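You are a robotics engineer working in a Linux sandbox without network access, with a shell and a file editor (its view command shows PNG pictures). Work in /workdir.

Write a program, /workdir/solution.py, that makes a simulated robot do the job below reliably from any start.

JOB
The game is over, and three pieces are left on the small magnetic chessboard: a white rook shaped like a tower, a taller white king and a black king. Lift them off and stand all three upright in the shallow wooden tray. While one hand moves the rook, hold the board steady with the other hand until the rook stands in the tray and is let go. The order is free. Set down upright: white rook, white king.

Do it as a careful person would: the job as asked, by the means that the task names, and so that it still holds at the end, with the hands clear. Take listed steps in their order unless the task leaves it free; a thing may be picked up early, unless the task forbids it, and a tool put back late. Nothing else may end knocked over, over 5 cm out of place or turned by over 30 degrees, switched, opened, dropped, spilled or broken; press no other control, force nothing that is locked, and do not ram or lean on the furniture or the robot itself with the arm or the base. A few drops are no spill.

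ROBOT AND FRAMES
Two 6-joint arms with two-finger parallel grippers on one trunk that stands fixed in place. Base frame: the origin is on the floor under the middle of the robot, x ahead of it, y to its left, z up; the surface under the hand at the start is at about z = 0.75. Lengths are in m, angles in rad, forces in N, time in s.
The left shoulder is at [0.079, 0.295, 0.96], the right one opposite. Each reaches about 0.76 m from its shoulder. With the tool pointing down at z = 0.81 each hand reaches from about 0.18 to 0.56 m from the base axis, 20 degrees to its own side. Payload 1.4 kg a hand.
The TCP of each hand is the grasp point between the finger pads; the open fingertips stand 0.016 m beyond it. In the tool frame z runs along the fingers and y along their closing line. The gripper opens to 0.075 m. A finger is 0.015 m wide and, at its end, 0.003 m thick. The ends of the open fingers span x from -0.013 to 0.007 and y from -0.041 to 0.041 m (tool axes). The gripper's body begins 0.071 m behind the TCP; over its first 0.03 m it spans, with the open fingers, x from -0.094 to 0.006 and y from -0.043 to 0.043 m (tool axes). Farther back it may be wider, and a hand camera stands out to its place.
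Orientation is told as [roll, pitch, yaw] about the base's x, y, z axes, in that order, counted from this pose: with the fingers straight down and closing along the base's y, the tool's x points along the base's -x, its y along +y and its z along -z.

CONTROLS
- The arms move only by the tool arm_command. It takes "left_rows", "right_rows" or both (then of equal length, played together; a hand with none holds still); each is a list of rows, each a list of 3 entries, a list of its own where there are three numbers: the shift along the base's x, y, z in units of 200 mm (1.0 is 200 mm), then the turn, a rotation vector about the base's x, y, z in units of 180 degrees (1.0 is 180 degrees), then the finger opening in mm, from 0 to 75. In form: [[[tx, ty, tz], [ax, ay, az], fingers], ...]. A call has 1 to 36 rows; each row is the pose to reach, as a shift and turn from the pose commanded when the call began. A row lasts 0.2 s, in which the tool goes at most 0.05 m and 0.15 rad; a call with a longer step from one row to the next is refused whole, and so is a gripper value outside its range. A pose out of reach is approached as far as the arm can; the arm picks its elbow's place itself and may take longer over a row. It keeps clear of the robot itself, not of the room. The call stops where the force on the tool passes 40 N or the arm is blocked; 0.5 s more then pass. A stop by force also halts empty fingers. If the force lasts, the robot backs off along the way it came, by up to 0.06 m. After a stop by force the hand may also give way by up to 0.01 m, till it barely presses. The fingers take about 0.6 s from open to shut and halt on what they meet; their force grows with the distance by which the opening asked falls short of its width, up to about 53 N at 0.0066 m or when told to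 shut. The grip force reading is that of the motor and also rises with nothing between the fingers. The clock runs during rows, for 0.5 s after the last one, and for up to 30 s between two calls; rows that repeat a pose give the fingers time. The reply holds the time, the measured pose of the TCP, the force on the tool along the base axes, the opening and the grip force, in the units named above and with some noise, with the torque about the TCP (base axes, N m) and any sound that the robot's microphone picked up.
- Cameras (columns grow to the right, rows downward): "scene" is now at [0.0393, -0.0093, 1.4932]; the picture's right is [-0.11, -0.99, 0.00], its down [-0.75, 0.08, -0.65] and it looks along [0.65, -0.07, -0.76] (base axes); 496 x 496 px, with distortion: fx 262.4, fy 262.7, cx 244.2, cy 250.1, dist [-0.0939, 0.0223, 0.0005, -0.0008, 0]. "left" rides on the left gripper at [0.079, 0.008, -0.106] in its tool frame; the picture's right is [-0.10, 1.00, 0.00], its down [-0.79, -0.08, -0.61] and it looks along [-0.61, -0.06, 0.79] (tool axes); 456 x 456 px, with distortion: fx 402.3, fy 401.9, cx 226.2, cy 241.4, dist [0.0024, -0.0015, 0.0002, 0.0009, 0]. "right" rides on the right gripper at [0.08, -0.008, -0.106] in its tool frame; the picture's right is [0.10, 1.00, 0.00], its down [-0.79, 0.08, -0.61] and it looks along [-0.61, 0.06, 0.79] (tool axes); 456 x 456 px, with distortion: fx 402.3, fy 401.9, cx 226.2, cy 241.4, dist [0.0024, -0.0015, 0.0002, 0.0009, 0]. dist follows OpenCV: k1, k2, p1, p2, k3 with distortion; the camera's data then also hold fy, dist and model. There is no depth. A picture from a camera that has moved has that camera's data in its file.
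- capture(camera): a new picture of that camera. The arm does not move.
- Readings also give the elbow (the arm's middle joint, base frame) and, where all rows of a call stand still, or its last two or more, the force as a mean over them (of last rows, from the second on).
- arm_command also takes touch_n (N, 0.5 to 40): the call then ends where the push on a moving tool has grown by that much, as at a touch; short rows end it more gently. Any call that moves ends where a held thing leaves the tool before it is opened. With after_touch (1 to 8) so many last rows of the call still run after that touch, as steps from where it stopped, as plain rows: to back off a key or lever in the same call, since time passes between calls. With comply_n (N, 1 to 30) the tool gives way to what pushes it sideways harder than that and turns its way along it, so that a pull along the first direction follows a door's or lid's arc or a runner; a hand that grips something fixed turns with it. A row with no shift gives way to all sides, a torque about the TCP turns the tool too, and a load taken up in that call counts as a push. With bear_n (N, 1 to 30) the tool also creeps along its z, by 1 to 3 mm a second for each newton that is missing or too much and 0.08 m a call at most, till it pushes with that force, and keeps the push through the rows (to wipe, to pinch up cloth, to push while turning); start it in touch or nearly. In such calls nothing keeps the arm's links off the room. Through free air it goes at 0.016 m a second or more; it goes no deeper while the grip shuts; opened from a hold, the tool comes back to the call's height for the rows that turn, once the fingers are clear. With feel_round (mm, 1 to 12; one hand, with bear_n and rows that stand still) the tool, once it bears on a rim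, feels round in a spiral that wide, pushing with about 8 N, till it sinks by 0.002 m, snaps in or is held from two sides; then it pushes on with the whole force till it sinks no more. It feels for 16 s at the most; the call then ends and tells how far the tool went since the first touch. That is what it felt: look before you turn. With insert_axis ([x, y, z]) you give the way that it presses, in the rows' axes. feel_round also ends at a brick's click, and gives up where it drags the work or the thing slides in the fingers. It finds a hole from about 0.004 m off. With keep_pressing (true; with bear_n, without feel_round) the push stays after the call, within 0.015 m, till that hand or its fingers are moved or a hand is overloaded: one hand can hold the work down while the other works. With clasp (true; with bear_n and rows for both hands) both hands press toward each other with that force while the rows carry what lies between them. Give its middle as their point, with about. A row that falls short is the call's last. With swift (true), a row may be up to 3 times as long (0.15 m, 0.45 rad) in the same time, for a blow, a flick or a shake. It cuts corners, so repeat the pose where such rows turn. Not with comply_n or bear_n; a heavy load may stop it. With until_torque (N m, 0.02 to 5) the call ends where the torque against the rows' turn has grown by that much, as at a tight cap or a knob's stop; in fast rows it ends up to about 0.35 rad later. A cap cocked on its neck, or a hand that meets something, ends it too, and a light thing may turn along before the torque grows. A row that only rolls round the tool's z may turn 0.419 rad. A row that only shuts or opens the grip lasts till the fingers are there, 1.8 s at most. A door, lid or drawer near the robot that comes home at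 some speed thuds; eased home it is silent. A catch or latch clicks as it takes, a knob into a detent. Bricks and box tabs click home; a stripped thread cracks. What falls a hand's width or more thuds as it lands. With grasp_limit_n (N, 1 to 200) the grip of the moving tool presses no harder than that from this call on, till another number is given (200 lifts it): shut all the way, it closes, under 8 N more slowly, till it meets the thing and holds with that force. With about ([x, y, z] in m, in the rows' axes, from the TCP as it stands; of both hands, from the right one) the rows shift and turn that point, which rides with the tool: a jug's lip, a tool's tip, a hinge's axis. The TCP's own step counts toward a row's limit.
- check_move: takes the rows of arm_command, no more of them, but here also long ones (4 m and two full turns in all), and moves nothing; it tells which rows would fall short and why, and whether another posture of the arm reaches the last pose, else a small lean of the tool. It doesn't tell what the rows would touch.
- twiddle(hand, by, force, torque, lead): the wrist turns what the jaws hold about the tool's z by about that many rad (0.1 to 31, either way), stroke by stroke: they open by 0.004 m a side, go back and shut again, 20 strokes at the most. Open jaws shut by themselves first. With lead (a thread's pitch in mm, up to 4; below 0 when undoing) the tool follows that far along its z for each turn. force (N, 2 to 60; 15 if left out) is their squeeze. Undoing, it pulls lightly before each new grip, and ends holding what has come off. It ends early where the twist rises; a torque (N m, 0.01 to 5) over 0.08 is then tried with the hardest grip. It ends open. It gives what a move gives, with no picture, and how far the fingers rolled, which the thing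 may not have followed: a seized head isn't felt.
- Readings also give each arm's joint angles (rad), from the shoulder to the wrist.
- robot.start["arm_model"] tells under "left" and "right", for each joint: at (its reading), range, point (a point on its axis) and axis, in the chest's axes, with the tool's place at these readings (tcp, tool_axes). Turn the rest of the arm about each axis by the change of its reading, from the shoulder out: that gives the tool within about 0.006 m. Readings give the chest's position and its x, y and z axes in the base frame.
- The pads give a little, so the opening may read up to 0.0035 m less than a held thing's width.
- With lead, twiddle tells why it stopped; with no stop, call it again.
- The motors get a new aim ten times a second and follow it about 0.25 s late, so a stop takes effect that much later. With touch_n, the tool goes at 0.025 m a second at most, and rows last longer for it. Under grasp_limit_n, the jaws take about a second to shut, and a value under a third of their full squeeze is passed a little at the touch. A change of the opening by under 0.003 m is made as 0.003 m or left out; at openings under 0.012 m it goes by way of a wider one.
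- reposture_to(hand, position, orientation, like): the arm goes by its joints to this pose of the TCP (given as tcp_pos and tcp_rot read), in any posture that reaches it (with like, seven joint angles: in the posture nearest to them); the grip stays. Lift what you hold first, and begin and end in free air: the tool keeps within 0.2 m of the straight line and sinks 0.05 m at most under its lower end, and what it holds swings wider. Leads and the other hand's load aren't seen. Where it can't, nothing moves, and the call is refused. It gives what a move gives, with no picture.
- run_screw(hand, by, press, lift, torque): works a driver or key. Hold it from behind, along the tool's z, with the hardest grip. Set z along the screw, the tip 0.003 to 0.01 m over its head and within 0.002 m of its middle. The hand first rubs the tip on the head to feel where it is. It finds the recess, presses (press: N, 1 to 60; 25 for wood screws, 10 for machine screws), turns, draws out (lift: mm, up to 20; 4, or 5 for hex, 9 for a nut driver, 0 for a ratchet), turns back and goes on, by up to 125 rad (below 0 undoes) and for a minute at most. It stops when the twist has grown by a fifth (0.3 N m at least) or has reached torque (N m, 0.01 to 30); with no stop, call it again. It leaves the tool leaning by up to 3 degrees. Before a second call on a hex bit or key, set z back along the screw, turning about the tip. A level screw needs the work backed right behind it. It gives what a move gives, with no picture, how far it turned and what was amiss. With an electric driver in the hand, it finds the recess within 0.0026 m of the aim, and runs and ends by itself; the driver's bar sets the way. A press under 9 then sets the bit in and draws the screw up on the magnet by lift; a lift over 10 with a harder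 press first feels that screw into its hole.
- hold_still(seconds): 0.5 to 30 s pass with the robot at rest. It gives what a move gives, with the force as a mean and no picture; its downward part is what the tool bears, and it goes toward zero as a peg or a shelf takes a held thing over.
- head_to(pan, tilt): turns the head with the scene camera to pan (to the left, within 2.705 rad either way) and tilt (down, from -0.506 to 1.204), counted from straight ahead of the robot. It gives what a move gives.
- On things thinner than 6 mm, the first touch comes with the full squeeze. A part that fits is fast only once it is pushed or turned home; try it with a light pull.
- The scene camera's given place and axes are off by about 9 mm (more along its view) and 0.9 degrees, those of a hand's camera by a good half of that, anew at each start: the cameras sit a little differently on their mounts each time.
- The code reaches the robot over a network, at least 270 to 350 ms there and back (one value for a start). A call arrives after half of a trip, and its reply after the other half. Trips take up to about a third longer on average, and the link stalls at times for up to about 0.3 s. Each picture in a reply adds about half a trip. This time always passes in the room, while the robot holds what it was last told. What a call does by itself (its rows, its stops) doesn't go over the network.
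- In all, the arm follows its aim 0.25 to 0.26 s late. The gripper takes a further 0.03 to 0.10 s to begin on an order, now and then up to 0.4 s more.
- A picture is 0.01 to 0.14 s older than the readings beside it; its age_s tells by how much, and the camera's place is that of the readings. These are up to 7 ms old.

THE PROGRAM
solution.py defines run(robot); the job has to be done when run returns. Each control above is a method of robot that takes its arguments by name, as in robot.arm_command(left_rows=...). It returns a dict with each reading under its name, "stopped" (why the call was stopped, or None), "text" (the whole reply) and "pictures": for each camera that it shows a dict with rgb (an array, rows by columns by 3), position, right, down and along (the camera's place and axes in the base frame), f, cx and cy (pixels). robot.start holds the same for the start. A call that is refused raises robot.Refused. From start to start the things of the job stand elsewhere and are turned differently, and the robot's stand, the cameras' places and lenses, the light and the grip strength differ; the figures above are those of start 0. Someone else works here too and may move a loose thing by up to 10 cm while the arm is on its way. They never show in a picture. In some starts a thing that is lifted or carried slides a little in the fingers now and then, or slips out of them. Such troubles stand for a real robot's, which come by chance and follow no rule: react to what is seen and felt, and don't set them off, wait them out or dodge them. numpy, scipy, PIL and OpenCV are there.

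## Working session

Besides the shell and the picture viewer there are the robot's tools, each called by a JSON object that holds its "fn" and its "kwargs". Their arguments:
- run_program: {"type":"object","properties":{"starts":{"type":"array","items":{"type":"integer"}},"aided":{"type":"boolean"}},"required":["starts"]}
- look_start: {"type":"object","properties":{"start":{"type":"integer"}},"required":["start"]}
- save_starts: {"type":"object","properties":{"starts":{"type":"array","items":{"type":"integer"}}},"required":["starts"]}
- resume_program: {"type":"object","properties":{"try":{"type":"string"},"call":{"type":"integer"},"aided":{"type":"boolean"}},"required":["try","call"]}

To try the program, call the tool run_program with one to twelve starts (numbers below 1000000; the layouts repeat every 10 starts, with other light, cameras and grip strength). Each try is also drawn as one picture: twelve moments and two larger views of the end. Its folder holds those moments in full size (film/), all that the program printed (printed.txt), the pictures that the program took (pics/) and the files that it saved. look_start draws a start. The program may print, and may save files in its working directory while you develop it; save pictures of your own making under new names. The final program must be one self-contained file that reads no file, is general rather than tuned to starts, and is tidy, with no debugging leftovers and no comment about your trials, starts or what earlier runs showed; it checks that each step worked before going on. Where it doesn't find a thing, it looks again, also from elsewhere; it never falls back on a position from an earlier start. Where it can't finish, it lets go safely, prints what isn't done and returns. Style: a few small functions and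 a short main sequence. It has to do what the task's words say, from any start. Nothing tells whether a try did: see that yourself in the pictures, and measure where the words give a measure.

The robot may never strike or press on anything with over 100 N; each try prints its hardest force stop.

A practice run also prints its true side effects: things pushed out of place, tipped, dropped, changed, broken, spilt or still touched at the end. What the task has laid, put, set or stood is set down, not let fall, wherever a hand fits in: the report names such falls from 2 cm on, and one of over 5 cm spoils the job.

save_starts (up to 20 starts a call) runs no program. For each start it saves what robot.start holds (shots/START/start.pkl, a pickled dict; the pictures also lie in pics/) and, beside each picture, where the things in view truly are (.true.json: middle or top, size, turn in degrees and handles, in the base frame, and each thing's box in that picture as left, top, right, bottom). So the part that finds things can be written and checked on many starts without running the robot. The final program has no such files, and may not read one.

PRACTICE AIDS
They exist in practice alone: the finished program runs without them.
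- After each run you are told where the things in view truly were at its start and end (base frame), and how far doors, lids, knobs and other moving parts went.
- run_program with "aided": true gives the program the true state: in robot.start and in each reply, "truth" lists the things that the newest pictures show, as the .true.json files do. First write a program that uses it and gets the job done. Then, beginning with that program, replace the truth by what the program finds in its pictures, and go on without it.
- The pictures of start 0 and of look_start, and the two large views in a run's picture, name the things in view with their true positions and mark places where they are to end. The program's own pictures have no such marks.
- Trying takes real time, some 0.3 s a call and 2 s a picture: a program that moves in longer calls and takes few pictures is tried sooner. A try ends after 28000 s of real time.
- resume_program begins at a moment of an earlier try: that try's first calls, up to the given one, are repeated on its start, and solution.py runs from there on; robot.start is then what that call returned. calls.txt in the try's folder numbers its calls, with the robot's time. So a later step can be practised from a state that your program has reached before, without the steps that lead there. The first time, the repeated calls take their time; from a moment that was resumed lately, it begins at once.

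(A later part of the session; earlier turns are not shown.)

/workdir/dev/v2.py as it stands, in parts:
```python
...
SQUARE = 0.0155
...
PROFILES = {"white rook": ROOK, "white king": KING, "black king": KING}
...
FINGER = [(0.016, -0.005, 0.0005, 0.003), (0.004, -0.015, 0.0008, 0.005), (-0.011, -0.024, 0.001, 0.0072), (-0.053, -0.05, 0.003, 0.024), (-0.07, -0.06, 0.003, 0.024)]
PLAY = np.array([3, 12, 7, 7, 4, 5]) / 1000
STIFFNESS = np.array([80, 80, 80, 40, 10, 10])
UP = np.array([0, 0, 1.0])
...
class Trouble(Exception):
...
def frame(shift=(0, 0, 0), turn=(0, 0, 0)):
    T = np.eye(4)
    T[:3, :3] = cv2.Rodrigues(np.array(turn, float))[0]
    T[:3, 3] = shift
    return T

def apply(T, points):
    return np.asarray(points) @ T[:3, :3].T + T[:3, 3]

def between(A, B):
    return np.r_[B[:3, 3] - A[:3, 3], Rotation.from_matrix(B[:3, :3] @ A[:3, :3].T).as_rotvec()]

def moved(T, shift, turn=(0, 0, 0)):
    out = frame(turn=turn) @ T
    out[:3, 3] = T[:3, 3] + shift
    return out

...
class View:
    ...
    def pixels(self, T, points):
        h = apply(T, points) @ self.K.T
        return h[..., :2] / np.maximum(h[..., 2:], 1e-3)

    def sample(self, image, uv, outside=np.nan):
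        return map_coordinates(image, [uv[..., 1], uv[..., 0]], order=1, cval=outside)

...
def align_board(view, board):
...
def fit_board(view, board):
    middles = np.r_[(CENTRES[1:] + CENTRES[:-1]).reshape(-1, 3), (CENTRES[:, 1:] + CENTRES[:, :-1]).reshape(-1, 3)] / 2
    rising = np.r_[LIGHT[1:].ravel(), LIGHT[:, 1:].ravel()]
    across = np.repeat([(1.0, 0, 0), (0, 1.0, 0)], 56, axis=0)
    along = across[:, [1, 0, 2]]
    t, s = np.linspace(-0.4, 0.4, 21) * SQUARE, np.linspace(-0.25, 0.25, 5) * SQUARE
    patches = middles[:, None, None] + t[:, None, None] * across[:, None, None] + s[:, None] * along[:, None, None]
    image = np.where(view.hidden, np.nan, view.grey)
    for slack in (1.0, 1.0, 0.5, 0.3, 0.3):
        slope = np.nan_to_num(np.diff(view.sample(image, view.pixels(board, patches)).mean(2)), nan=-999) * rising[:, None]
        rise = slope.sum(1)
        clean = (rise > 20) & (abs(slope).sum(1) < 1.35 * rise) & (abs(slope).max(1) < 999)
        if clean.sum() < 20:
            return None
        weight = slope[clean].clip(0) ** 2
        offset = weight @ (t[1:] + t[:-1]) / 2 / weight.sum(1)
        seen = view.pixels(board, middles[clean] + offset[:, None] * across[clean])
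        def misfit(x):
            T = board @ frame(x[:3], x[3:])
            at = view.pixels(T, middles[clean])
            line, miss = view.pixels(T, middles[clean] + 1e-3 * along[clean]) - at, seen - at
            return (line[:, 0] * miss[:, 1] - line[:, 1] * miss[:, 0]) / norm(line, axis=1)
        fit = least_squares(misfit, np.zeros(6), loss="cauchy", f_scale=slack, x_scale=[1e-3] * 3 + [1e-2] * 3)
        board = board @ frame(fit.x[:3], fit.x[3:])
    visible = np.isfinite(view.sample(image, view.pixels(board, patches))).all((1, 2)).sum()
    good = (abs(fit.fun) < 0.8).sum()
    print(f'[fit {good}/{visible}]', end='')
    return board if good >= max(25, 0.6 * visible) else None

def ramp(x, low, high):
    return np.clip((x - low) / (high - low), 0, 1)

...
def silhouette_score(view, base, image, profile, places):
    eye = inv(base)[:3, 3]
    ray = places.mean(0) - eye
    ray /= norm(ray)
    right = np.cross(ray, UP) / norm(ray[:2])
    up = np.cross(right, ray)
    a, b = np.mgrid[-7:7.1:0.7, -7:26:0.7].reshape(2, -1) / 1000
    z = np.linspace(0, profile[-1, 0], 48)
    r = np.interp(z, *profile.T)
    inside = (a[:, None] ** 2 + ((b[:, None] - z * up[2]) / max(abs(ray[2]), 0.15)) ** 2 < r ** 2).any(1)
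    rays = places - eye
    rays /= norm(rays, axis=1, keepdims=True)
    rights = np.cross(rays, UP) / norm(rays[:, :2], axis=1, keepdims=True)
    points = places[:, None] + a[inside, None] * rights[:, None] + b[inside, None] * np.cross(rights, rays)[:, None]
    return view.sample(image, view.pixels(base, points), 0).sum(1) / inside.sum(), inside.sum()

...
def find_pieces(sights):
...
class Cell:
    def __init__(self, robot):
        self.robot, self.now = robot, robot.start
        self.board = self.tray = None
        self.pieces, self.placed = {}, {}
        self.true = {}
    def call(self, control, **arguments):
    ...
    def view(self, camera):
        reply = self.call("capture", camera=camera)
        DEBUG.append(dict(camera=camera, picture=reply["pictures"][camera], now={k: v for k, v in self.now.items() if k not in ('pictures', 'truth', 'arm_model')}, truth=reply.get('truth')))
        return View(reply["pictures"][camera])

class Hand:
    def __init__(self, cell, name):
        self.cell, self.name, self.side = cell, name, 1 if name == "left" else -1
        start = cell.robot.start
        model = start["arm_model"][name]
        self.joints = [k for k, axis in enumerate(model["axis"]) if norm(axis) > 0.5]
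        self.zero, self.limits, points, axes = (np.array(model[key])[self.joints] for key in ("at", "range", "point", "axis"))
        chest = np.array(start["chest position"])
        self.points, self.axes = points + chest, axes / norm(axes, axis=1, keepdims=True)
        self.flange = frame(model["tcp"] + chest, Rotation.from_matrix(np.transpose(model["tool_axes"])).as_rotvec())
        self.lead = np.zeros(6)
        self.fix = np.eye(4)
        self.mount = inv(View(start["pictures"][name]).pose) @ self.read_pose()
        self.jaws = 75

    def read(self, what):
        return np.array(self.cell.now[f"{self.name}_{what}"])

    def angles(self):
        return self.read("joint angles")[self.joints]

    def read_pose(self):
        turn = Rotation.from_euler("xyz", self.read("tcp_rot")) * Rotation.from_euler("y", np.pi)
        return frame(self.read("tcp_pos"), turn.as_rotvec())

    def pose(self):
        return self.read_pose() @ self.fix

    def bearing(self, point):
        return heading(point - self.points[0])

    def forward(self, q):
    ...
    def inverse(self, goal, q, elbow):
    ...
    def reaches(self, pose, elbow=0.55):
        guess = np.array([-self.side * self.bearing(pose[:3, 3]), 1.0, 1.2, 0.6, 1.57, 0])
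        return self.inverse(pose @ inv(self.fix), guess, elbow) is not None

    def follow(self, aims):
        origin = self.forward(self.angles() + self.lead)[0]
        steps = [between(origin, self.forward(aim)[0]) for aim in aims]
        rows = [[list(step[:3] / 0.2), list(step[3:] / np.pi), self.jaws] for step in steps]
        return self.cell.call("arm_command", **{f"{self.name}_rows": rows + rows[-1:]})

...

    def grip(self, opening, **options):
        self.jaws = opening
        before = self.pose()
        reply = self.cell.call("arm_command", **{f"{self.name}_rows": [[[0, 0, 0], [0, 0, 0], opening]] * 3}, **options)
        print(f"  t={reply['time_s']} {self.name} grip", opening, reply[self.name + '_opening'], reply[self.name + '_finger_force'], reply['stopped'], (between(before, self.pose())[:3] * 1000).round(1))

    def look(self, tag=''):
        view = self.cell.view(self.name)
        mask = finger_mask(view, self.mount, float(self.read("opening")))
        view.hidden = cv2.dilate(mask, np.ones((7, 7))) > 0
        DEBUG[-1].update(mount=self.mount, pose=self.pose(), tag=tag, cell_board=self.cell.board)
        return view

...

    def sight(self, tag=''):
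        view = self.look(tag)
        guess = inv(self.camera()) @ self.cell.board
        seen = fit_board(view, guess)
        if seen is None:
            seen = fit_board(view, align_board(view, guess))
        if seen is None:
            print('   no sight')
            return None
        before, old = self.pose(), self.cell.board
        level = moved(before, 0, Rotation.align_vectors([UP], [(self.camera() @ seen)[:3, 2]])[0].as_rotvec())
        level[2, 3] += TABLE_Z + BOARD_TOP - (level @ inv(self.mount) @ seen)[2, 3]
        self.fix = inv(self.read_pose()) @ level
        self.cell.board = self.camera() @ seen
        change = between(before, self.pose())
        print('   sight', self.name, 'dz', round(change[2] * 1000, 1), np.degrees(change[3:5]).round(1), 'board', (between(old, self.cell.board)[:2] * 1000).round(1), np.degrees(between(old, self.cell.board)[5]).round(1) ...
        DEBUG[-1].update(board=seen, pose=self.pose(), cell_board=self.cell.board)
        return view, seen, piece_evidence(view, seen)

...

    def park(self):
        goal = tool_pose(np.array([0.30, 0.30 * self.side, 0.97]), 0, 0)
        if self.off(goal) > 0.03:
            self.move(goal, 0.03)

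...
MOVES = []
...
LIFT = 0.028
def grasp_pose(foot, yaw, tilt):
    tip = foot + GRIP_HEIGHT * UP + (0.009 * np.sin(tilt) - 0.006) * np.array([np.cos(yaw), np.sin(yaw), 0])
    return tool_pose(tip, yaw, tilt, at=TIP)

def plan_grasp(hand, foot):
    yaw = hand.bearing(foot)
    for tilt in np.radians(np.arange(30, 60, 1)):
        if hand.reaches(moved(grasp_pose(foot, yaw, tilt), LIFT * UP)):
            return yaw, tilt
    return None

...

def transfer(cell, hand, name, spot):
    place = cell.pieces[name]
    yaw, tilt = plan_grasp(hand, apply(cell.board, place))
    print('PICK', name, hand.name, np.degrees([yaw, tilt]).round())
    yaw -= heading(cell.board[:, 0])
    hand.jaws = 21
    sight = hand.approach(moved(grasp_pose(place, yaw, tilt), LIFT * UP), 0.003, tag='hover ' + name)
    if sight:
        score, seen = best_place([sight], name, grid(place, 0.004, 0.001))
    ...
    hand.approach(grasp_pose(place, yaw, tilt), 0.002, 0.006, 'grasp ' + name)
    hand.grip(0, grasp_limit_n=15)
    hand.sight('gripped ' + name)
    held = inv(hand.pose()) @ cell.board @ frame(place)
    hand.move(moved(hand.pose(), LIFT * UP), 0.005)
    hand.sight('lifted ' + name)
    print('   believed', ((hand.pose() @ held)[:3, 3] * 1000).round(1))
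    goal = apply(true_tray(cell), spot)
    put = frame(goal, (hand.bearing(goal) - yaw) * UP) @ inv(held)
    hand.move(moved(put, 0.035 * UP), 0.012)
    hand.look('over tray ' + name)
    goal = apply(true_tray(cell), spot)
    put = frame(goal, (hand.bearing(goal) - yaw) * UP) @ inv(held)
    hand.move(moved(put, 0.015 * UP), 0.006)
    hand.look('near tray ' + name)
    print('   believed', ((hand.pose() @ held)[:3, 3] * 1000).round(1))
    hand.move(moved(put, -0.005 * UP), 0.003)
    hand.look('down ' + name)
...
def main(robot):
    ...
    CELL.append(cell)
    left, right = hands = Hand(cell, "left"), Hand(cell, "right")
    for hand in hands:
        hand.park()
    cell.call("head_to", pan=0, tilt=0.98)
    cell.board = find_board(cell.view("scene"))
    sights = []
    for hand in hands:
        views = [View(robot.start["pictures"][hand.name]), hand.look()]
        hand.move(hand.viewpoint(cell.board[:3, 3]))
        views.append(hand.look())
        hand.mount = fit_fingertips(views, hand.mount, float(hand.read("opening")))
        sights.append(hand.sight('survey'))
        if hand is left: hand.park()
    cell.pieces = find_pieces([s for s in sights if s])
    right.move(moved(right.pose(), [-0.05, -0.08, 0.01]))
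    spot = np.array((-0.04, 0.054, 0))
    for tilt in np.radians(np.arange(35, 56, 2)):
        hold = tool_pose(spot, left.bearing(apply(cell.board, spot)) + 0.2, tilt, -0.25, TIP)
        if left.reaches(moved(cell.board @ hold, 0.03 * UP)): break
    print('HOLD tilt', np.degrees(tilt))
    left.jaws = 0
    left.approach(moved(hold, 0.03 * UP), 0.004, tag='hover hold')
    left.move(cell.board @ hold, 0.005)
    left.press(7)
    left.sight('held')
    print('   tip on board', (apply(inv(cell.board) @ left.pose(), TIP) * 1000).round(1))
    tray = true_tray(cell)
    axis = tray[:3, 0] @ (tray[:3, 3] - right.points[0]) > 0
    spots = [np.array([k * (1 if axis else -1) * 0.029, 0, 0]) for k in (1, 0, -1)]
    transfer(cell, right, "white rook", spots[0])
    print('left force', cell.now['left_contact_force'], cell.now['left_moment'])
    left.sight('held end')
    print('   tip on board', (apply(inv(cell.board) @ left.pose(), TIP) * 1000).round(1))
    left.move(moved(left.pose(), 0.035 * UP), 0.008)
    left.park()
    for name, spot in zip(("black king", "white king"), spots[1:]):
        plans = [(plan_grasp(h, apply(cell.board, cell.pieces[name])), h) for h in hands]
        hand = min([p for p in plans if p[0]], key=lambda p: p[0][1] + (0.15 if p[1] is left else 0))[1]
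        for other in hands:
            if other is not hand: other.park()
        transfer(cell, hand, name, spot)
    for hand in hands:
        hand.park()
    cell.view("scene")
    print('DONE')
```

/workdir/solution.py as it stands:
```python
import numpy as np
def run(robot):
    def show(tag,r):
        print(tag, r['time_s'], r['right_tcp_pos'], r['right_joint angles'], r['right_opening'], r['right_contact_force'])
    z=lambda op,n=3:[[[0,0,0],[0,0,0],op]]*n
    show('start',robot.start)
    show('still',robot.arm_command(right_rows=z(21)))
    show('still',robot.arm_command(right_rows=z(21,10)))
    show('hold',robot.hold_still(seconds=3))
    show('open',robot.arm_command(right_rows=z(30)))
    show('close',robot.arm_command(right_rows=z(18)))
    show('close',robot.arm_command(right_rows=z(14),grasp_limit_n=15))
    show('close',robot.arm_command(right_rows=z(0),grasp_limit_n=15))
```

```bash
cd /workdir; python3 - <<'E'
import pickle,numpy as np
m=pickle.load(open('runs/007_start3/moves.pkl','rb'))[13]; print(m)
s=open('dev/v2.py').read()
st=pickle.load(open('runs/007_start3/start.pkl','rb'))
s+='''
def run(robot):
    robot.start['arm_model']=%r
    robot.start['pictures']={'right':robot.capture(camera='right')['pictures']['right']}
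    cell=Cell(robot); h=Hand(cell,'right'); h.jaws=21
    h.lead=np.array(%r)
    def show(tag):
        r=cell.now
        print(tag, r['time_s'], r['right_tcp_pos'], r['right_joint angles'], r['right_opening'], r['right_contact_force'])
    show('start')
    h.follow([h.angles()]); h.lead=np.zeros(6); show('centred')
    z=lambda op,n=3:[[[0,0,0],[0,0,0],op]]*n
    for op in (21,30,18,26,14,24,15,0,20,0):
        cell.call('arm_command',right_rows=z(op),grasp_limit_n=15); show(op)
'''%(st['arm_model'],m['lead'].tolist())
open('solution.py','w').write(s)
E
```

```text
{'hand': 'right', 'q0': array([0.473, 1.274, 0.62 , 0.504, 1.627, 0.056]), 'q': array([0.47517544, 1.30394663, 0.67100513, 0.41533476, 1.62484525,
       0.05435404]), 'got': array([0.475, 1.302, 0.681, 0.403, 1.625, 0.056]), 'lead0': array([ 0.003, -0.012, -0.007,  0.007, -0.004, -0.005]), 'lead': array([ 0.003,  0.012,  0.007, -0.007, -0.004, -0.005])}
```

{"fn": "resume_program", "kwargs": {"try": "007_start3", "call": 30}}

```text
start 3: the program ran to its end; ended at 76 s after 12 calls; force stops 0; side effects: chessboard is still touched; white rook h is still touched; picture: runs/009_start3/film.png
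truly, at the start (base frame, m): white rook middle [0.646, -0.004, 0.77], turned -98.0 degrees; folding chessboard middle [0.666, 0.05, 0.755], turned -90.0 degrees; piece tray top [0.513, 0.01, 0.754], turned -131.0 degrees; black king middle [0.692, -0.004, 0.773], turned -90.0 degrees; white king middle [0.692, 0.027, 0.773], turned -90.0 degrees; wooden piece tray middle [0.513, 0.01, 0.757], turned -131.0 degrees; clock start and pause key middle [0.565, -0.352, 0.767], slid to -0.0 (shut 0.0, open 0.002); clock plus one minute key middle [0.565, -0.376, 0.767], slid to -0.0 (shut 0.0, open 0.002); far chessboard half middle [0.735, 0.05, 0.758], turned to -0.0 degrees (shut 180.0, open 0.0); clock lever middle [0.608, -0.37, 0.8], turned to 3.5 degrees (shut -4.0, open 4.0); chess clock middle [0.595, -0.37, 0.773], turned -90.0 degrees
truly, at the end (base frame, m): white rook middle [0.649, -0.006, 0.77], turned -98.0 degrees; folding chessboard middle [0.67, 0.051, 0.755], turned -91.0 degrees; piece tray top [0.513, 0.01, 0.754], turned -131.0 degrees; black king middle [0.695, -0.004, 0.773], turned -91.0 degrees; white king middle [0.696, 0.027, 0.773], turned -91.0 degrees; far chessboard half middle [0.739, 0.049, 0.758], turned to -0.0 degrees (shut 180.0, open 0.0); wooden piece tray middle [0.513, 0.01, 0.757], turned -131.0 degrees; thin wire offcut middle [0.79, -0.036, 0.75]; beige serial plug middle [0.811, -0.092, 0.761], turned -90.0 degrees; round power plug middle [0.829, -0.054, 0.814], turned -90.0 degrees; beige serial lead middle [0.758, -0.184, 0.754]; 9 volt lead middle [0.864, -0.014, 0.764]; relay board middle [0.823, -0.158, 0.758], turned -110.0 degrees; green wire middle [0.854, -0.118, 0.807]; controller board stack middle [0.886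, -0.073, 0.787], turned -90.0 degrees; relay supply wire middle [0.871, -0.141, 0.789]
truly, parts that move: clock start and pause key slides from 0 (shut) to 2 (open) mm: -0 at the start, -0 to -0 on the way, -0 at the end; clock plus one minute key slides from 0 (shut) to 2 (open) mm: -0 at the start, -0 to -0 on the way, -0 at the end; far chessboard half turns from 180 (shut) to 0 (open) degrees: -0 at the start, -0 to -0 on the way, -0 at the end; clock lever turns from -4 (shut) to 4 (open) degrees: 3.5 at the start, 3.5 to 3.5 on the way, 3.5 at the end
start 55.3 [0.6464, -0.0058, 0.7828] [0.475, 1.302, 0.0, 0.681, 0.403, 1.625, 0.056] 0.0208 [7.5, 3.5, 0.6]
centred 57.1 [0.6475, -0.0055, 0.7849] [0.475, 1.304, 0.0, 0.67, 0.41, 1.628, 0.054] 0.0208 [7.3, 4.1, -0.5]
21 58.6 [0.6475, -0.0057, 0.7845] [0.475, 1.304, 0.0, 0.67, 0.41, 1.627, 0.054] 0.0208 [2.5, 0.7, 0.9]
30 60.2 [0.6475, -0.0057, 0.7844] [0.475, 1.306, 0.0, 0.667, 0.412, 1.627, 0.054] 0.0298 [-1.9, -1.8, 0.2]
18 62.1 [0.6475, -0.0055, 0.7844] [0.475, 1.306, 0.0, 0.663, 0.414, 1.627, 0.054] 0.0178 [-5.2, -3.1, 0.0]
26 64.1 [0.6476, -0.0063, 0.7846] [0.473, 1.304, 0.0, 0.667, 0.412, 1.627, 0.054] 0.0258 [-1.6, 0.0, 0.3]
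14 66.2 [0.6475, -0.0061, 0.7846] [0.475, 1.306, 0.0, 0.667, 0.412, 1.627, 0.054] 0.0138 [-0.7, 0.3, -0.8]
24 67.9 [0.6476, -0.0063, 0.7846] [0.475, 1.304, 0.0, 0.667, 0.412, 1.627, 0.054] 0.0238 [-0.7, -0.6, 0.4]
15 69.6 [0.6475, -0.006, 0.7847] [0.475, 1.304, 0.0, 0.667, 0.412, 1.627, 0.054] 0.0149 [-0.8, -0.7, -0.5]
0 71.7 [0.6477, -0.0061, 0.7847] [0.475, 1.306, 0.0, 0.665, 0.414, 1.628, 0.052] 0.0061 [-3.9, -1.8, 0.0]
20 73.4 [0.6478, -0.0065, 0.7848] [0.475, 1.306, 0.0, 0.667, 0.412, 1.628, 0.052] 0.0201 [-0.5, -0.2, -0.2]
0 75.8 [0.6479, -0.0066, 0.7848] [0.475, 1.306, 0.0, 0.663, 0.414, 1.634, 0.054] 0.0061 [-2.6, -2.3, -0.3]
```

```bash
cd /workdir; cat > dev/t11.py <<'E'
import pickle, numpy as np, sys
sys.path.insert(0,'dev')
from v2 import *
class R: start=pickle.load(open('shots/1/start.pkl','rb'))
cell=Cell(R); h=Hand(cell,'right')
for elbow in (0.1,0.25,0.4,0.55):
  for up in (0,0.028):
    row=[]
    for tilt in (30,40,45,50,54,57,60,63):
        lo,hi=0.4,0.8
        for _ in range(11):
            r=(lo+hi)/2
            foot=np.array([0.06+r,-0.3,0.761+up])
            if h.reaches(grasp_pose(foot,0,np.radians(tilt)),elbow): lo=r
            else: hi=r
        row.append(round(lo*1000))
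    print(elbow,up,row)
for L,(x,y) in enumerate([(.566,.1),(.666,.15),(.616,.05),(.666,.05),(.516,.05),(.516,.05),(.566,.1),(.516,.15),(.516,.1),(.616,.05)]):
    print(L,[(round(1000*np.hypot(x+.034+a-.06,y+b+.3)),round(1000*np.hypot(x+.034+a-.06,y+b-.3))) for a,b in [(-.054,-.054),(-.008,-.054),(-.008,-.023)]])
E
python3 dev/t11.py; python3 - <<'E'
import pickle,numpy as np
for s in range(20):
    d=pickle.load(open(f'/workdir/shots/{s}/start.pkl','rb')); print(s,d['chest position'],np.round(d['chest axes'][0],3),end=' | ')
E
```

```text
0.1 0 [619, 661, 681, 699, 713, 722, 731, 739]
0.1 0.028 [615, 658, 679, 698, 712, 722, 731, 740]
0.25 0 [619, 661, 681, 699, 713, 722, 731, 739]
0.25 0.028 [615, 658, 679, 698, 712, 722, 731, 740]
0.4 0 [618, 660, 679, 697, 711, 721, 729, 737]
0.4 0.028 [614, 657, 677, 696, 710, 720, 729, 738]
0.55 0 [613, 655, 675, 693, 706, 716, 725, 733]
0.55 0.028 [609, 652, 672, 692, 706, 716, 725, 734]
0 [(597, 548), (635, 590), (652, 577)]
1 [(707, 620), (746, 664), (763, 655)]
2 [(612, 616), (653, 657), (668, 643)]
3 [(657, 660), (698, 701), (712, 688)]
4 [(527, 532), (566, 570), (582, 554)]
5 [(527, 532), (566, 570), (582, 554)]
6 [(597, 548), (635, 590), (652, 577)]
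7 [(589, 481), (624, 523), (644, 512)]
8 [(557, 505), (593, 545), (612, 531)]
9 [(612, 616), (653, 657), (668, 643)]
0 [-0.0, 0.0003, 0.96] [ 1. -0.  0.] | 1 [-0.0001, 0.0, 0.9599] [ 1. -0.  0.] | 2 [0.0001, -0.0002, 0.9601] [ 1. -0.  0.] | 3 [0.0, -0.0, 0.9601] [ 1. -0.  0.] | 4 [0.0001, 0.0001, 0.96] [ 1. -0.  0.] | 5 [-0.0, 0.0001, 0.9599] [ 1. -0.  0.] | 6 [-0.0001, -0.0, 0.9601] [ 1. -0.  0.] | 7 [-0.0001, -0.0, 0.96] [1. 0. 0.] | 8 [0.0, -0.0004, 0.9599] [1. 0. 0.] | 9 [0.0001, 0.0, 0.9599] [ 1. -0.  0.] | 10 [-0.0, -0.0, 0.9601] [1. 0. 0.] | 11 [-0.0001, 0.0001, 0.9601] [ 1. -0.  0.] | 12 [0.0001, 0.0001, 0.9599] [1. 0. 0.] | 13 [0.0001, -0.0, 0.96] [ 1. -0.  0.] | 14 [0.0, 0.0002, 0.96] [ 1. -0.  0.] | 15 [-0.0002, -0.0002, 0.96] [ 1. -0.  0.] | 16 [0.0, -0.0001, 0.9601] [ 1. -0.  0.] | 17 [0.0, 0.0001, 0.96] [ 1. -0.  0.] | 18 [-0.0001, 0.0001, 0.96] [ 1. -0.  0.] | 19 [-0.0001, 0.0, 0.9599] [ 1. -0.  0.] | 
```

```bash
cd /workdir; python3 - <<'E'
s=open('dev/v2.py').read()
def rep(a,b,c=1):
    global s
    assert s.count(a)>=1,a
    s=s.replace(a,b)
rep("PLAY = np.array([3, 12, 7, 7, 4, 5]) / 1000","PLAY = np.array([3, 10, 5, 6, 4, 5]) / 1000")
rep("def ramp(x, low, high):",'''def recount(view, board):
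    rank, file = np.indices((14, 14))
    cells = np.dstack([rank - 6.5, file - 6.5, 0 * rank]) * SQUARE
    g = view.sample(np.where(view.hidden, np.nan, view.grey), view.pixels(board, cells)) * (1 - 2 * ((rank + file) % 2))
    ranks, files = (np.nan_to_num(np.tanh(pair / 40).clip(0) - 0.5) for pair in (g[1:] + g[:-1], g[:, 1:] + g[:, :-1]))
    _, i, j = max((ranks[i:i + 7, j:j + 8].sum() + files[i:i + 8, j:j + 7].sum() + (i == j == 3), i, j)
                  for i in range(7) for j in range(i % 2, 7, 2))
    if (i, j) != (3, 3): print('[recount]', i - 3, j - 3, end='')
    return board @ frame(((i - 3) * SQUARE, (j - 3) * SQUARE, 0))

def locate_board(view, guess):
    for coarse in (False, True):
        seen = fit_board(view, align_board(view, guess) if coarse else guess)
        if seen is not None:
            again = recount(view, seen)
            return seen if np.allclose(again, seen) else fit_board(view, again)

def ramp(x, low, high):''')
rep('''        seen = fit_board(view, guess)
        if seen is None:
            seen = fit_board(view, align_board(view, guess))
''','''        seen = locate_board(view, guess)
''')
rep("return board if good >= max(25, 0.6 * visible) else None","return board if good >= max(25, 0.5 * visible) else None")
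a=s.index("    def follow(self, aims):"); b=s.index("    def grip(self")
s=s[:a]+'''    def follow(self, start, aims):
        origin = self.forward(start)[0]
        steps = [between(origin, self.forward(aim)[0]) for aim in aims]
        rows = [[list(step[:3] / 0.2), list(step[3:] / np.pi), self.jaws] for step in steps]
        return self.cell.call("arm_command", **{f"{self.name}_rows": rows})

    def move(self, goal, pace=0.025):
        q0 = self.angles()
        start = self.forward(q0)[0]
        way = between(self.read_pose(), goal @ inv(self.fix))
        count = min(int(max(norm(way[:3]) / pace, norm(way[3:]) / 0.08)) + 2, 32)
        q, lead, aims = q0, np.zeros(6), []
        for part in np.linspace(0, 1, count + 1)[1:]:
            part = (part + part * part * (3 - 2 * part)) / 2
            ahead = self.inverse(moved(start, part * way[:3], part * way[3:]), q, 0.3)
            if ahead is None:
                raise Trouble(f"the {self.name} hand cannot reach there")
            lead = np.where(abs(ahead - q) * count > 1e-3, np.sign(ahead - q) * PLAY, lead)
            aims += [ahead + lead] if aims else [q + lead, ahead + lead]
            q = ahead
        reply = self.follow(q0, aims + [q + lead, q])
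        MOVES.append(dict(hand=self.name, q0=q0, q=q, got=self.angles(), lead0=0 * lead, lead=lead))
        miss = between(self.pose(), goal)
        print(f"  t={reply['time_s']} {self.name} move", (way[:3] * 1000).round(1), 'miss', (miss[:3] * 1000).round(1), np.degrees(miss[3:]).round(1), 'F', reply[self.name + '_contact_force'], 'op', reply[self.name + '_opening'], reply['stopped'] or '', *[l for l in reply['text'].split('\\n') if not l.startswith(('left_', 'right_', 'chest', 'head', 'time', 'left joints', 'right joints'))])
        if reply["stopped"]:
            raise Trouble(reply["stopped"])

    def press(self, force):
        q = self.angles()
        lead = -force * self.forward(q)[1][2] / STIFFNESS
        before = self.pose()
        reply = self.follow(q + self.lead, [q + self.lead + part * (lead - self.lead) for part in (0.25, 0.5, 0.75, 1, 1, 1)])
        self.lead = (q + lead - self.angles()) * (force > 0)
        print('  press moved', (between(before, self.pose()) * 1000).round(1), reply.get(self.name + '_mean force'), reply['stopped'])

'''+s[b:]
a=s.index("    def sight(self"); b=s.index("    def park(self)")
s=s[:a]+s[a:b].replace("self.cell.board","self.board")+s[b:]
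rep("cell_board=self.cell.board","cell_board=self.board")
rep("        self.jaws = 75\n","        self.jaws = 75\n        self.board = None\n")
a=s.index("def transfer("); b=s.index("def run(robot)")
s=s[:a]+s[a:b].replace("cell.board","hand.board")+s[b:]
rep("    put = frame(goal, (hand.bearing(goal) - yaw) * UP) @ inv(held)\n","    put = frame(goal, hand.bearing(goal) * UP) @ frame(turn=(0, max(tilt - np.radians(52), 0), 0)) @ frame(turn=-yaw * UP) @ inv(held)\n")
rep("if hand.reaches(moved(grasp_pose(foot, yaw, tilt), LIFT * UP)):","if hand.reaches(moved(grasp_pose(foot, yaw, tilt), LIFT * UP), 0.6 if tilt < 0.9 else 0.45):")
rep("np.arange(30, 60, 1)","np.arange(30, 62, 1)")
rep("        views = [View(robot","        hand.board = cell.board\n        views = [View(robot")
rep("left.bearing(apply(cell.board, spot))","left.bearing(apply(left.board, spot))")
rep("moved(cell.board @ hold, 0.03","moved(left.board @ hold, 0.03")
rep("left.move(cell.board @ hold, 0.005)\n    left.press(7)","left.move(left.board @ hold, 0.005)\n    left.press(4)\n    left.press(8)")
rep("inv(cell.board) @ left.pose()","inv(left.board) @ left.pose()")
rep("    left.move(moved(left.pose(), 0.035","    left.press(0)\n    left.move(moved(left.pose(), 0.035")
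rep("apply(cell.board, cell.pieces[name])","apply(h.board, cell.pieces[name])")
rep("0).sum(1) / inside.sum(), inside.sum()","0).sum(1) / 280, inside.sum()")
rep("    cell.pieces = find_pieces([s for s in sights if s])\n","""    cell.pieces = find_pieces([s for s in sights if s])
    tb = cell.true['folding chessboard']
    B = frame(np.r_[tb[:2] / 1000, 0.761], np.radians(tb[3] + 90) * UP) @ frame((0.034, 0, 0))
    for n in PROFILES:
        p = apply(inv(B), cell.true[n][:3] / 1000) * [1, 1, 0]
        if norm(p - cell.pieces[n]) > 0.003:
            print('WRONG PIECE', n, p.round(3)); cell.pieces[n] = p
""")
open('dev/v3.py','w').write(s)
E
cp dev/v3.py solution.py; python3 -c "import solution"
```

```text
(no output)
```

{"fn": "run_program", "kwargs": {"starts": [1,3,4], "aided": true}}

```text
start 1: the program ran to its end; ended at 64 s after 37 calls; force stops 0; side effects: chessboard is still touched; picture: runs/010_start1/film.png
truly, at the start (base frame, m): white rook middle [0.646, 0.096, 0.77], turned -98.0 degrees; folding chessboard middle [0.666, 0.15, 0.755], turned -90.0 degrees; piece tray top [0.478, -0.063, 0.754], turned -158.0 degrees; black king middle [0.692, 0.096, 0.773], turned -90.0 degrees; white king middle [0.692, 0.127, 0.773], turned -90.0 degrees; wooden piece tray middle [0.478, -0.063, 0.757], turned -158.0 degrees; clock lever middle [0.608, -0.27, 0.8], turned to 3.5 degrees (shut -4.0, open 4.0); chess clock middle [0.595, -0.27, 0.773], turned -90.0 degrees; white jack plug middle [0.665, -0.214, 0.754], turned 9.0 degrees; white serial lead middle [0.687, -0.128, 0.755]
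truly, at the end (base frame, m): white rook middle [0.648, 0.095, 0.77], turned -99.0 degrees; folding chessboard middle [0.669, 0.149, 0.755], turned -91.0 degrees; piece tray top [0.478, -0.063, 0.754], turned -158.0 degrees; black king middle [0.695, 0.095, 0.773], turned -91.0 degrees; white king middle [0.695, 0.126, 0.773], turned -91.0 degrees; far chessboard half middle [0.738, 0.148, 0.758], turned to -0.0 degrees (shut 180.0, open 0.0); thin wire offcut middle [0.79, 0.064, 0.75]; grey serial plug middle [0.756, -0.048, 0.766], turned -47.0 degrees; beige serial plug middle [0.811, 0.008, 0.761], turned -90.0 degrees; round power plug middle [0.829, 0.046, 0.814], turned -90.0 degrees; beige serial lead middle [0.758, -0.084, 0.754]; 9 volt lead middle [0.864, 0.086, 0.764]; white serial lead middle [0.687, -0.128, 0.755]; wooden piece tray middle [0.478, -0.063, 0.757], turned -158.0 degrees; relay board middle [0.823, -0.058, 0.758], turned -110.0 degrees; green wire middle [0.854, -0.018, 0.807]
truly, parts that move: clock lever turns from -4 (shut) to 4 (open) degrees: 3.5 at the start, 3.5 to 3.5 on the way, 3.5 at the end; far chessboard half turns from 180 (shut) to 0 (open) degrees: -0 at the start, -0 to -0 on the way, -0 at the end; clock reset key slides from 0 (shut) to 2 (open) mm: -0 at the start, -0 to -0 on the way, -0 at the end; clock plus one minute key slides from 0 (shut) to 2 (open) mm: -0 at the start, -0 to -0 on the way, -0 at the end; clock start and pause key slides from 0 (shut) to 2 (open) mm: -0 at the start, -0 to -0 on the way, -0 at the end; carton lid turns from 0 (shut) to 150 (open) degrees: -0 at the start, -0 to -0 on the way, -0 at the end
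 [-0.   0.5  0.  -0.5]
[fit 96/112]   sight right dz -0.8 [-0.9 -1. ] board [ 7.4 17.3] 1.0
pieces {'black king': (np.float64(0.23), array([ -8. , -54.4])), 'white rook': (np.float32(0.91), array([-54. , -53.6])), 'white king': (np.float32(0.9), array([ -6.8, -23.2]))} [np.float32(1.81), np.float32(1.7)]
  t=30.1 right move [-50. -80.  10.] miss [ 2.3 -1.2 11.5] [ 0.6 -0.8  0.3] F [4.6, 2.0, 1.1] op 0.0752 
HOLD tilt 35.0
  t=35.0 left move [ 353.9  -92.7 -157. ] miss [-0.8 -2.  -3.5] [ 0.3  0.4 -0.2] F [-7.0, 0.9, 0.1] op 0.0 
[fit 87/96]   sight left dz 2.6 [ 0.2 -0.4] board [-0.1 -2.3] -0.7
  t=37.4 left move [-0.1 -3.8 -6.1] miss [-0.1  0.6  0.3] [-0.1  0.2  0.3] F [6.0, -0.4, -0.2] op 0.0 
[fit 85/94]   sight left dz -0.1 [ 0.1 -0. ] board [-0.1  0.2] -0.0
  t=40.9 left move [ -0.2   0.8 -29.6] miss [-1.5  1.8 -1. ] [0.  0.2 0.2] F [-0.3, 0.5, 0.5] op 0.0 
  press moved [ 0.   1.3 -1.9  1.6  0.4  2.2] [0.9, -0.12, 5.53] None
  press moved [  2.2   0.4  -1.5  -0.9 -10.5   1.7] [0.19, 0.21, 9.21] None
   TRUTH white rook [648.  96. 770. -99.   0.]
   TRUTH folding chessboard [669. 149. 755. -90.   0.]
   TRUTH black king [695.  95. 773. -90.   0.]
   TRUTH white king [695. 126. 773. -90.   0.]
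[fit 64/72]   sight left dz 3.1 [-0.3 -0.4] board [2.4 1.3] -0.2
   tip on board [-38.5  52.4   0.8]
PICK white rook right [34. 54.]
  t=48.9 right move [133.2 119.  -86.7] miss [-2.3  1.9 -5.1] [-0.   0.3  0.1] F [-6.7, -4.9, -0.1] op 0.0208 
[fit 86/112]   sight right dz 0.2 [0.1 0.4] board [ 5.1 -2. ] -0.7
  t=51.4 right move [ 2.2  0.5 -5.3] miss [-0.  -1.6 -4.3] [-0.4  0.5 -0.4] F [-6.5, -4.2, 2.2] op 0.0208 
[fit 88/112]   sight right dz -0.0 [0.1 0. ] board [-0.3  0. ] -0.0
  t=53.8 right move [-0.4 -1.5 -4.3] miss [-0.3  0.6  2.7] [ 0.1 -0.3  0.2] F [4.4, 2.5, 0.0] op 0.0208 
[fit 90/112]   sight right dz -0.8 [-0.1 -0. ] board [ 0.2 -0.8] -0.1
  t=56.3 right move [-0.1 -0.1  3.4] miss [ 3.   1.9 12.3] [ 0.8 -0.8 -0.1] F [-4.3, -2.9, -1.2] op 0.0208 
[fit 88/112]   sight right dz -0.0 [-0. -0.] board [0.3 0.2] 0.0
   piece -0.13 [3.6 3.  0. ]
  t=59.1 right move [  3.3   2.1 -15.6] miss [ -1.9  -1.8 -10.5] [-0.7  0.9 -0.2] F [3.9, 2.4, -0.1] op 0.0208 
[fit 87/112]   sight right dz 0.0 [0.1 0.1] board [ 1.  -0.7] -0.1
  t=61.8 right move [ -1.   -2.3 -10.6] miss [0.4 1.  3.8] [ 0.3 -0.3  0.2] F [-1.4, -1.0, -0.4] op 0.0208 
[fit 40/59][recount] 0 2[fit 47/72]   sight right dz -1.6 [ 0.3 -0.9] board [-3.1 26.9] 0.7
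TROUBLE the right hand cannot reach there

start 3: the program ran to its end; ended at 183 s after 102 calls; force stops 0; side effects: none; picture: runs/010_start3/film.png
truly, at the start (base frame, m): white rook middle [0.646, -0.004, 0.77], turned -98.0 degrees; folding chessboard middle [0.666, 0.05, 0.755], turned -90.0 degrees; piece tray top [0.513, 0.01, 0.754], turned -131.0 degrees; black king middle [0.692, -0.004, 0.773], turned -90.0 degrees; white king middle [0.692, 0.027, 0.773], turned -90.0 degrees; wooden piece tray middle [0.513, 0.01, 0.757], turned -131.0 degrees; clock start and pause key middle [0.565, -0.352, 0.767], slid to -0.0 (shut 0.0, open 0.002); clock plus one minute key middle [0.565, -0.376, 0.767], slid to -0.0 (shut 0.0, open 0.002); far chessboard half middle [0.735, 0.05, 0.758], turned to -0.0 degrees (shut 180.0, open 0.0); clock lever middle [0.608, -0.37, 0.8], turned to 3.5 degrees (shut -4.0, open 4.0); chess clock middle [0.595, -0.37, 0.773], turned -90.0 degrees
truly, at the end (base frame, m): folding chessboard middle [0.665, 0.045, 0.755], turned -91.0 degrees; piece tray top [0.515, 0.011, 0.754], turned -130.0 degrees; black king middle [0.51, 0.01, 0.766], turned -81.0 degrees; white king middle [0.495, -0.008, 0.766], turned -83.0 degrees; clock plus one minute key middle [0.565, -0.376, 0.767], slid to -0.0 (shut 0.0, open 0.002); clock reset key middle [0.565, -0.4, 0.767], slid to -0.0 (shut 0.0, open 0.002); clock lever middle [0.608, -0.37, 0.8], turned to 3.5 degrees (shut -4.0, open 4.0); chess clock middle [0.595, -0.37, 0.773], turned -90.0 degrees; wooden piece tray middle [0.515, 0.011, 0.757], turned -130.0 degrees; white serial lead middle [0.687, -0.228, 0.755]
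truly, parts that move: clock start and pause key slides from 0 (shut) to 2 (open) mm: -0 at the start, -0 to -0 on the way, -0 at the end; clock plus one minute key slides from 0 (shut) to 2 (open) mm: -0 at the start, -0 to -0 on the way, -0 at the end; far chessboard half turns from 180 (shut) to 0 (open) degrees: -0 at the start, -0 to -0 on the way, -0 at the end; clock lever turns from -4 (shut) to 4 (open) degrees: 3.5 at the start, 3.5 to 3.5 on the way, 3.5 at the end; carton lid turns from 0 (shut) to 150 (open) degrees: -0 at the start, -0 to -0 on the way, -0 at the end; clock reset key slides from 0 (shut) to 2 (open) mm: -0 at the start, -0 to -0 on the way, -0 at the end
ount] 1 1[fit 87/101]   sight right dz -26.4 [-1.5  3.1] board [9.5 5.4] 0.0
  t=138.1 right move [5.6 2.8 5.2] miss [1.1 3.4 9.8] [ 0.4 -1.   0. ] F [1.3, 1.0, -1.3] op 0.0206 
[fit 87/100]   sight right dz 0.1 [-0.  0.] board [0.8 0.1] 0.0
  t=140.5 right move [2.  3.5 9.7] miss [-1.3  0.3 -6.3] [-0.3  0.5  0.1] F [-3.6, -1.8, 0.2] op 0.0206 
[fit 74/91]   sight right dz 0.3 [ 0.1 -0.1] board [-1.   1.8] 0.2
   piece 0.81 [2.6 2.  0. ]
  t=144.0 right move [ -2.2   2.  -34.6] miss [0.3 1.3 5.9] [ 0.1 -0.   0.2] F [8.1, 3.5, -3.1] op 0.0206 
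   no sight
  t=146.6 right move [0.3 1.3 5.9] miss [-1.2 -0.7 -4.4] [-0.2  0.3 -0.1] F [-4.2, -1.9, 1.4] op 0.0206 
[fit 81/100]   sight right dz 0.1 [-0.1  0.1] board [-0.2  1.2] 0.0
  t=149.3 right move [-1.4  0.5 -4.5] miss [0.5 0.4 3.5] [ 0.2 -0.5 -0.2] F [6.2, 2.5, -2.9] op 0.0206 
[fit 24/102]   no sight
  t=151.8 right move [0.5 0.4 3.5] miss [-0.9 -1.3 -5.5] [-0.4  0.5  0.3] F [1.5, 0.6, 0.5] op 0.0206 
[fit 85/100]   sight right dz -0.2 [0.  0.1] board [-0.5  0. ] -0.1
  t=154.7 right grip 0 0.0034 24.5 None [-1.2 -0.9 -4. ]
   TRUTH folding chessboard [669.  46. 755. -91.   0.]
[fit 73/100]   sight right dz 0.0 [-0.  0.] board [-2.5 -1.7] 0.0
  t=158.1 right move [ 0.  0. 28.] miss [1.2 0.7 3.6] [ 0.4 -0.8 -0.1] F [-5.7, -3.1, 0.4] op 0.0034 
   TRUTH white king [696.  24. 797. -91.   0.]
[fit 96/99]   sight right dz -0.1 [ 0.1 -0.1] board [ 0.3 -0.2] 0.1
   believed [697.4  23.8 785.3]
  t=164.1 right move [-201.5  -34.9    4.1] miss [-1.1 -0.5 -0.7] [ 0.2  0.2 -0.1] F [2.5, 1.0, 0.0] op 0.0034 
   TRUTH folding chessboard [665.  45. 755. -91.   0.]
   TRUTH white king [496.  -8. 802. -83.   6.]
  t=167.2 right move [ -1.2  -0.5 -20.7] miss [-0.2 -0.7 -4.6] [-0.1  0.1 -0. ] F [0.3, -0.6, 0.9] op 0.0034 
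   TRUTH white king [495.  -8. 786. -83.   6.]
   believed [494.3 -11.1 773.6]
  t=171.2 right move [ -0.3  -0.7 -24.6] miss [-1.2 -2.  -4. ] [-0.6  0.8 -0.1] F [-5.4, -3.4, 2.7] op 0.0034 
   TRUTH white rook [533.  32. 763. -90.   0.]
   TRUTH black king [510.  10. 766. -81.   0.]
   TRUTH white king [496.  -7. 766. -83.   5.]
   TRUTH wooden piece tray [ 515.   11.  757. -130.    0.]
  t=173.5 right grip 18 0.0184 0.0 None [-0.4 -1.  -0.8]
   TRUTH white king [495.  -8. 766. -83.   0.]
  t=177.1 right move [ 0.  0. 40.] miss [3.4 1.7 8.3] [ 0.7 -1.  -0.1] F [-3.7, -2.1, -0.2] op 0.0184 
  t=182.1 right move [-191.4 -287.   163.4] miss [-0.8 -3.3 -2.9] [-0.2  0.3  0.1] F [-2.4, 0.8, -1.2] op 0.0184 
DONE

start 4: the program ran to its end; ended at 171 s after 92 calls; force stops 0; side effects: none; picture: runs/010_start4/film.png
truly, at the start (base frame, m): white rook middle [0.496, -0.004, 0.77], turned -98.0 degrees; folding chessboard middle [0.516, 0.05, 0.755], turned -90.0 degrees; piece tray top [0.423, -0.241, 0.754], turned -13.0 degrees; black king middle [0.542, -0.004, 0.773], turned -90.0 degrees; white king middle [0.542, 0.027, 0.773], turned -90.0 degrees; wooden piece tray middle [0.423, -0.241, 0.757], turned -13.0 degrees; clock start and pause key middle [0.415, -0.352, 0.767], slid to -0.0 (shut 0.0, open 0.002); clock lever middle [0.458, -0.37, 0.8], turned to 3.5 degrees (shut -4.0, open 4.0); clock plus one minute key middle [0.415, -0.376, 0.767], slid to -0.0 (shut 0.0, open 0.002); chess clock middle [0.445, -0.37, 0.773], turned -90.0 degrees; clock reset key middle [0.415, -0.4, 0.767], slid to -0.0 (shut 0.0, open 0.002); white serial lead middle [0.537, -0.228, 0.755]; grey serial plug middle [0.606, -0.148, 0.766], turned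 -47.0 degrees; beige serial lead middle [0.608, -0.184, 0.754]; far chessboard half middle [0.585, 0.05, 0.758], turned to -0.0 degrees (shut 180.0, open 0.0); yellow gender changer middle [0.637, -0.12, 0.766], turned -47.0 degrees
truly, at the end (base frame, m): folding chessboard middle [0.52, 0.047, 0.755], turned -90.0 degrees; piece tray top [0.423, -0.241, 0.754], turned -13.0 degrees; black king middle [0.428, -0.237, 0.766], turned -110.0 degrees; white king middle [0.399, -0.233, 0.766], turned -104.0 degrees; clock start and pause key middle [0.415, -0.352, 0.767], slid to -0.0 (shut 0.0, open 0.002); clock lever middle [0.458, -0.37, 0.8], turned to 3.5 degrees (shut -4.0, open 4.0); clock plus one minute key middle [0.415, -0.376, 0.767], slid to -0.0 (shut 0.0, open 0.002); clock reset key middle [0.415, -0.4, 0.767], slid to -0.0 (shut 0.0, open 0.002); wooden piece tray middle [0.423, -0.241, 0.757], turned -13.0 degrees; chess clock middle [0.445, -0.37, 0.773], turned -90.0 degrees; white jack plug middle [0.515, -0.314, 0.754], turned 9.0 degrees; white serial lead middle [0.537, -0.228, 0.755]; carton lid middle [0.599, 0.374, 0.833], turned to -0.0 degrees (shut 0.0, open 150.0); white carton middle [0.599, 0.38, 0.791], turned -90.0 degrees; serial link tester middle [0.612, -0.349, 0.763], turned -90.0 degrees; mug middle [0.46, 0.61, 0.797], turned 110.0 degrees
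truly, parts that move: clock start and pause key slides from 0 (shut) to 2 (open) mm: -0 at the start, -0 to -0 on the way, -0 at the end; clock lever turns from -4 (shut) to 4 (open) degrees: 3.5 at the start, 3.5 to 3.5 on the way, 3.5 at the end; clock plus one minute key slides from 0 (shut) to 2 (open) mm: -0 at the start, -0 to -0 on the way, -0 at the end; clock reset key slides from 0 (shut) to 2 (open) mm: -0 at the start, -0 to -0 on the way, -0 at the end; far chessboard half turns from 180 (shut) to 0 (open) degrees: -0 at the start, -0 to -0 on the way, -0 at the end; carton lid turns from 0 (shut) to 150 (open) degrees: -0 at the start, -0 to -0 on the way, -0 at the end; tester ping key slides from 0 (shut) to 2 (open) mm: -0 at the start, -0 to -0 on the way, -0 at the end; tester clear key slides from 0 (shut) to 2 (open) mm: -0 at the start, -0 to -0 on the way, -0 at the end
4] miss [-1.7 -2.5 -5.1] [ 0.1  0.4 -0.2] F [1.4, 0.7, 0.1] op 0.0034 
   TRUTH black king [ 424. -236.  807. -111.    1.]
  t=119.0 right move [ -1.7  -2.5 -25.1] miss [ 1.   0.3 -1.6] [0.2 0.2 0.1] F [1.8, -0.2, 0.0] op 0.0034 
   TRUTH black king [ 422. -239.  784. -111.    1.]
   believed [ 422.1 -241.4  770.6]
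  t=122.8 right move [  1.    0.3 -21.6] miss [-4.8 -0.9 -3.5] [-0.3  0.8 -0.1] F [-1.9, 0.5, 0.4] op 0.0034 
   TRUTH black king [ 428. -238.  766. -110.    2.]
  t=125.1 right grip 18 0.0177 0.2 None [-0.3 -0.2 -0.7]
   TRUTH black king [ 428. -237.  766. -110.    0.]
  t=128.8 right move [ 0.  0. 40.] miss [5.  0.4 4.4] [ 0.1 -1.   0. ] F [-2.4, 0.4, -0.5] op 0.0177 
PICK white king right [34. 30.]
  t=133.6 right move [123.9 260.    1.8] miss [-2.8  1.1 -3.3] [-0.2  0.6  0.2] F [-6.3, -3.7, 1.0] op 0.0205 
[fit 87/96]   sight right dz 0.5 [0.1 0.1] board [ 1.2 -0.4] -0.0
  t=136.0 right move [-1.6  0.7 -3.8] miss [-0.7  0.8  0.5] [ 0.1 -0.2  0.1] F [-3.5, -3.0, -0.6] op 0.0205 
[fit 86/95]   sight right dz -0.5 [-0.1 -0. ] board [-0.1  0.2] 0.1
   piece 1.09 [0.  0.4 0. ]
  t=139.3 right move [ -0.7   1.  -27. ] miss [1.  0.  1.2] [-0.2  0.   0.1] F [-4.3, -3.3, 1.0] op 0.0205 
[fit 62/70]   sight right dz 0.2 [ 0.  -0.1] board [-0.6  0.5] -0.0
  t=142.3 right grip 0 0.0036 16.3 None [ 0.3 -0.   0.2]
[fit 73/78]   sight right dz -0.2 [-0.1  0.1] board [ 0.1 -0. ] 0.2
  t=145.8 right move [ 0.  0. 28.] miss [1.8 1.5 5.8] [ 0.6 -0.8  0. ] F [-5.4, -3.7, -1.7] op 0.0036 
   TRUTH white king [544.  22. 794. -89.   1.]
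[fit 90/92]   sight right dz -0.4 [-0.   0.1] board [ 0.5 -0.2] -0.1
   believed [544.3  20.5 782.8]
  t=153.1 right move [-150.7 -253.6    6.2] miss [-1.4 -3.4 -5.5] [-0.3  0.8 -0.5] F [1.8, 1.0, 0.2] op 0.0036 
   TRUTH white king [ 396. -230.  808. -111.    2.]
  t=156.4 right move [ -1.4  -3.5 -25.5] miss [0.5 0.5 0.1] [ 0.2 -0.1  0.2] F [2.0, 1.3, -1.9] op 0.0036 
   TRUTH white king [ 394. -234.  782. -105.    2.]
   believed [ 394.2 -235.1  768.9]
  t=160.1 right move [  0.5   0.5 -19.9] miss [-3.8 -0.8 -3.2] [ 0.   0.9 -0.2] F [2.2, 0.6, 1.0] op 0.0036 
   TRUTH white king [ 398. -233.  766. -104.    3.]
  t=162.4 right grip 18 0.0177 0.1 None [-1.1 -0.7 -0.6]
   TRUTH white king [ 399. -233.  766. -104.    0.]
  t=166.2 right move [ 0.  0. 40.] miss [3.4 0.9 4.1] [-0.2 -0.4  0.1] F [-4.1, 0.6, 0.1] op 0.0177 
  t=170.1 right move [-89.8 -63.5 158.6] miss [-0.3 -1.6 -0.3] [-0.  -0.2  0.1] F [1.4, -0.2, 0.0] op 0.0177 
DONE
```

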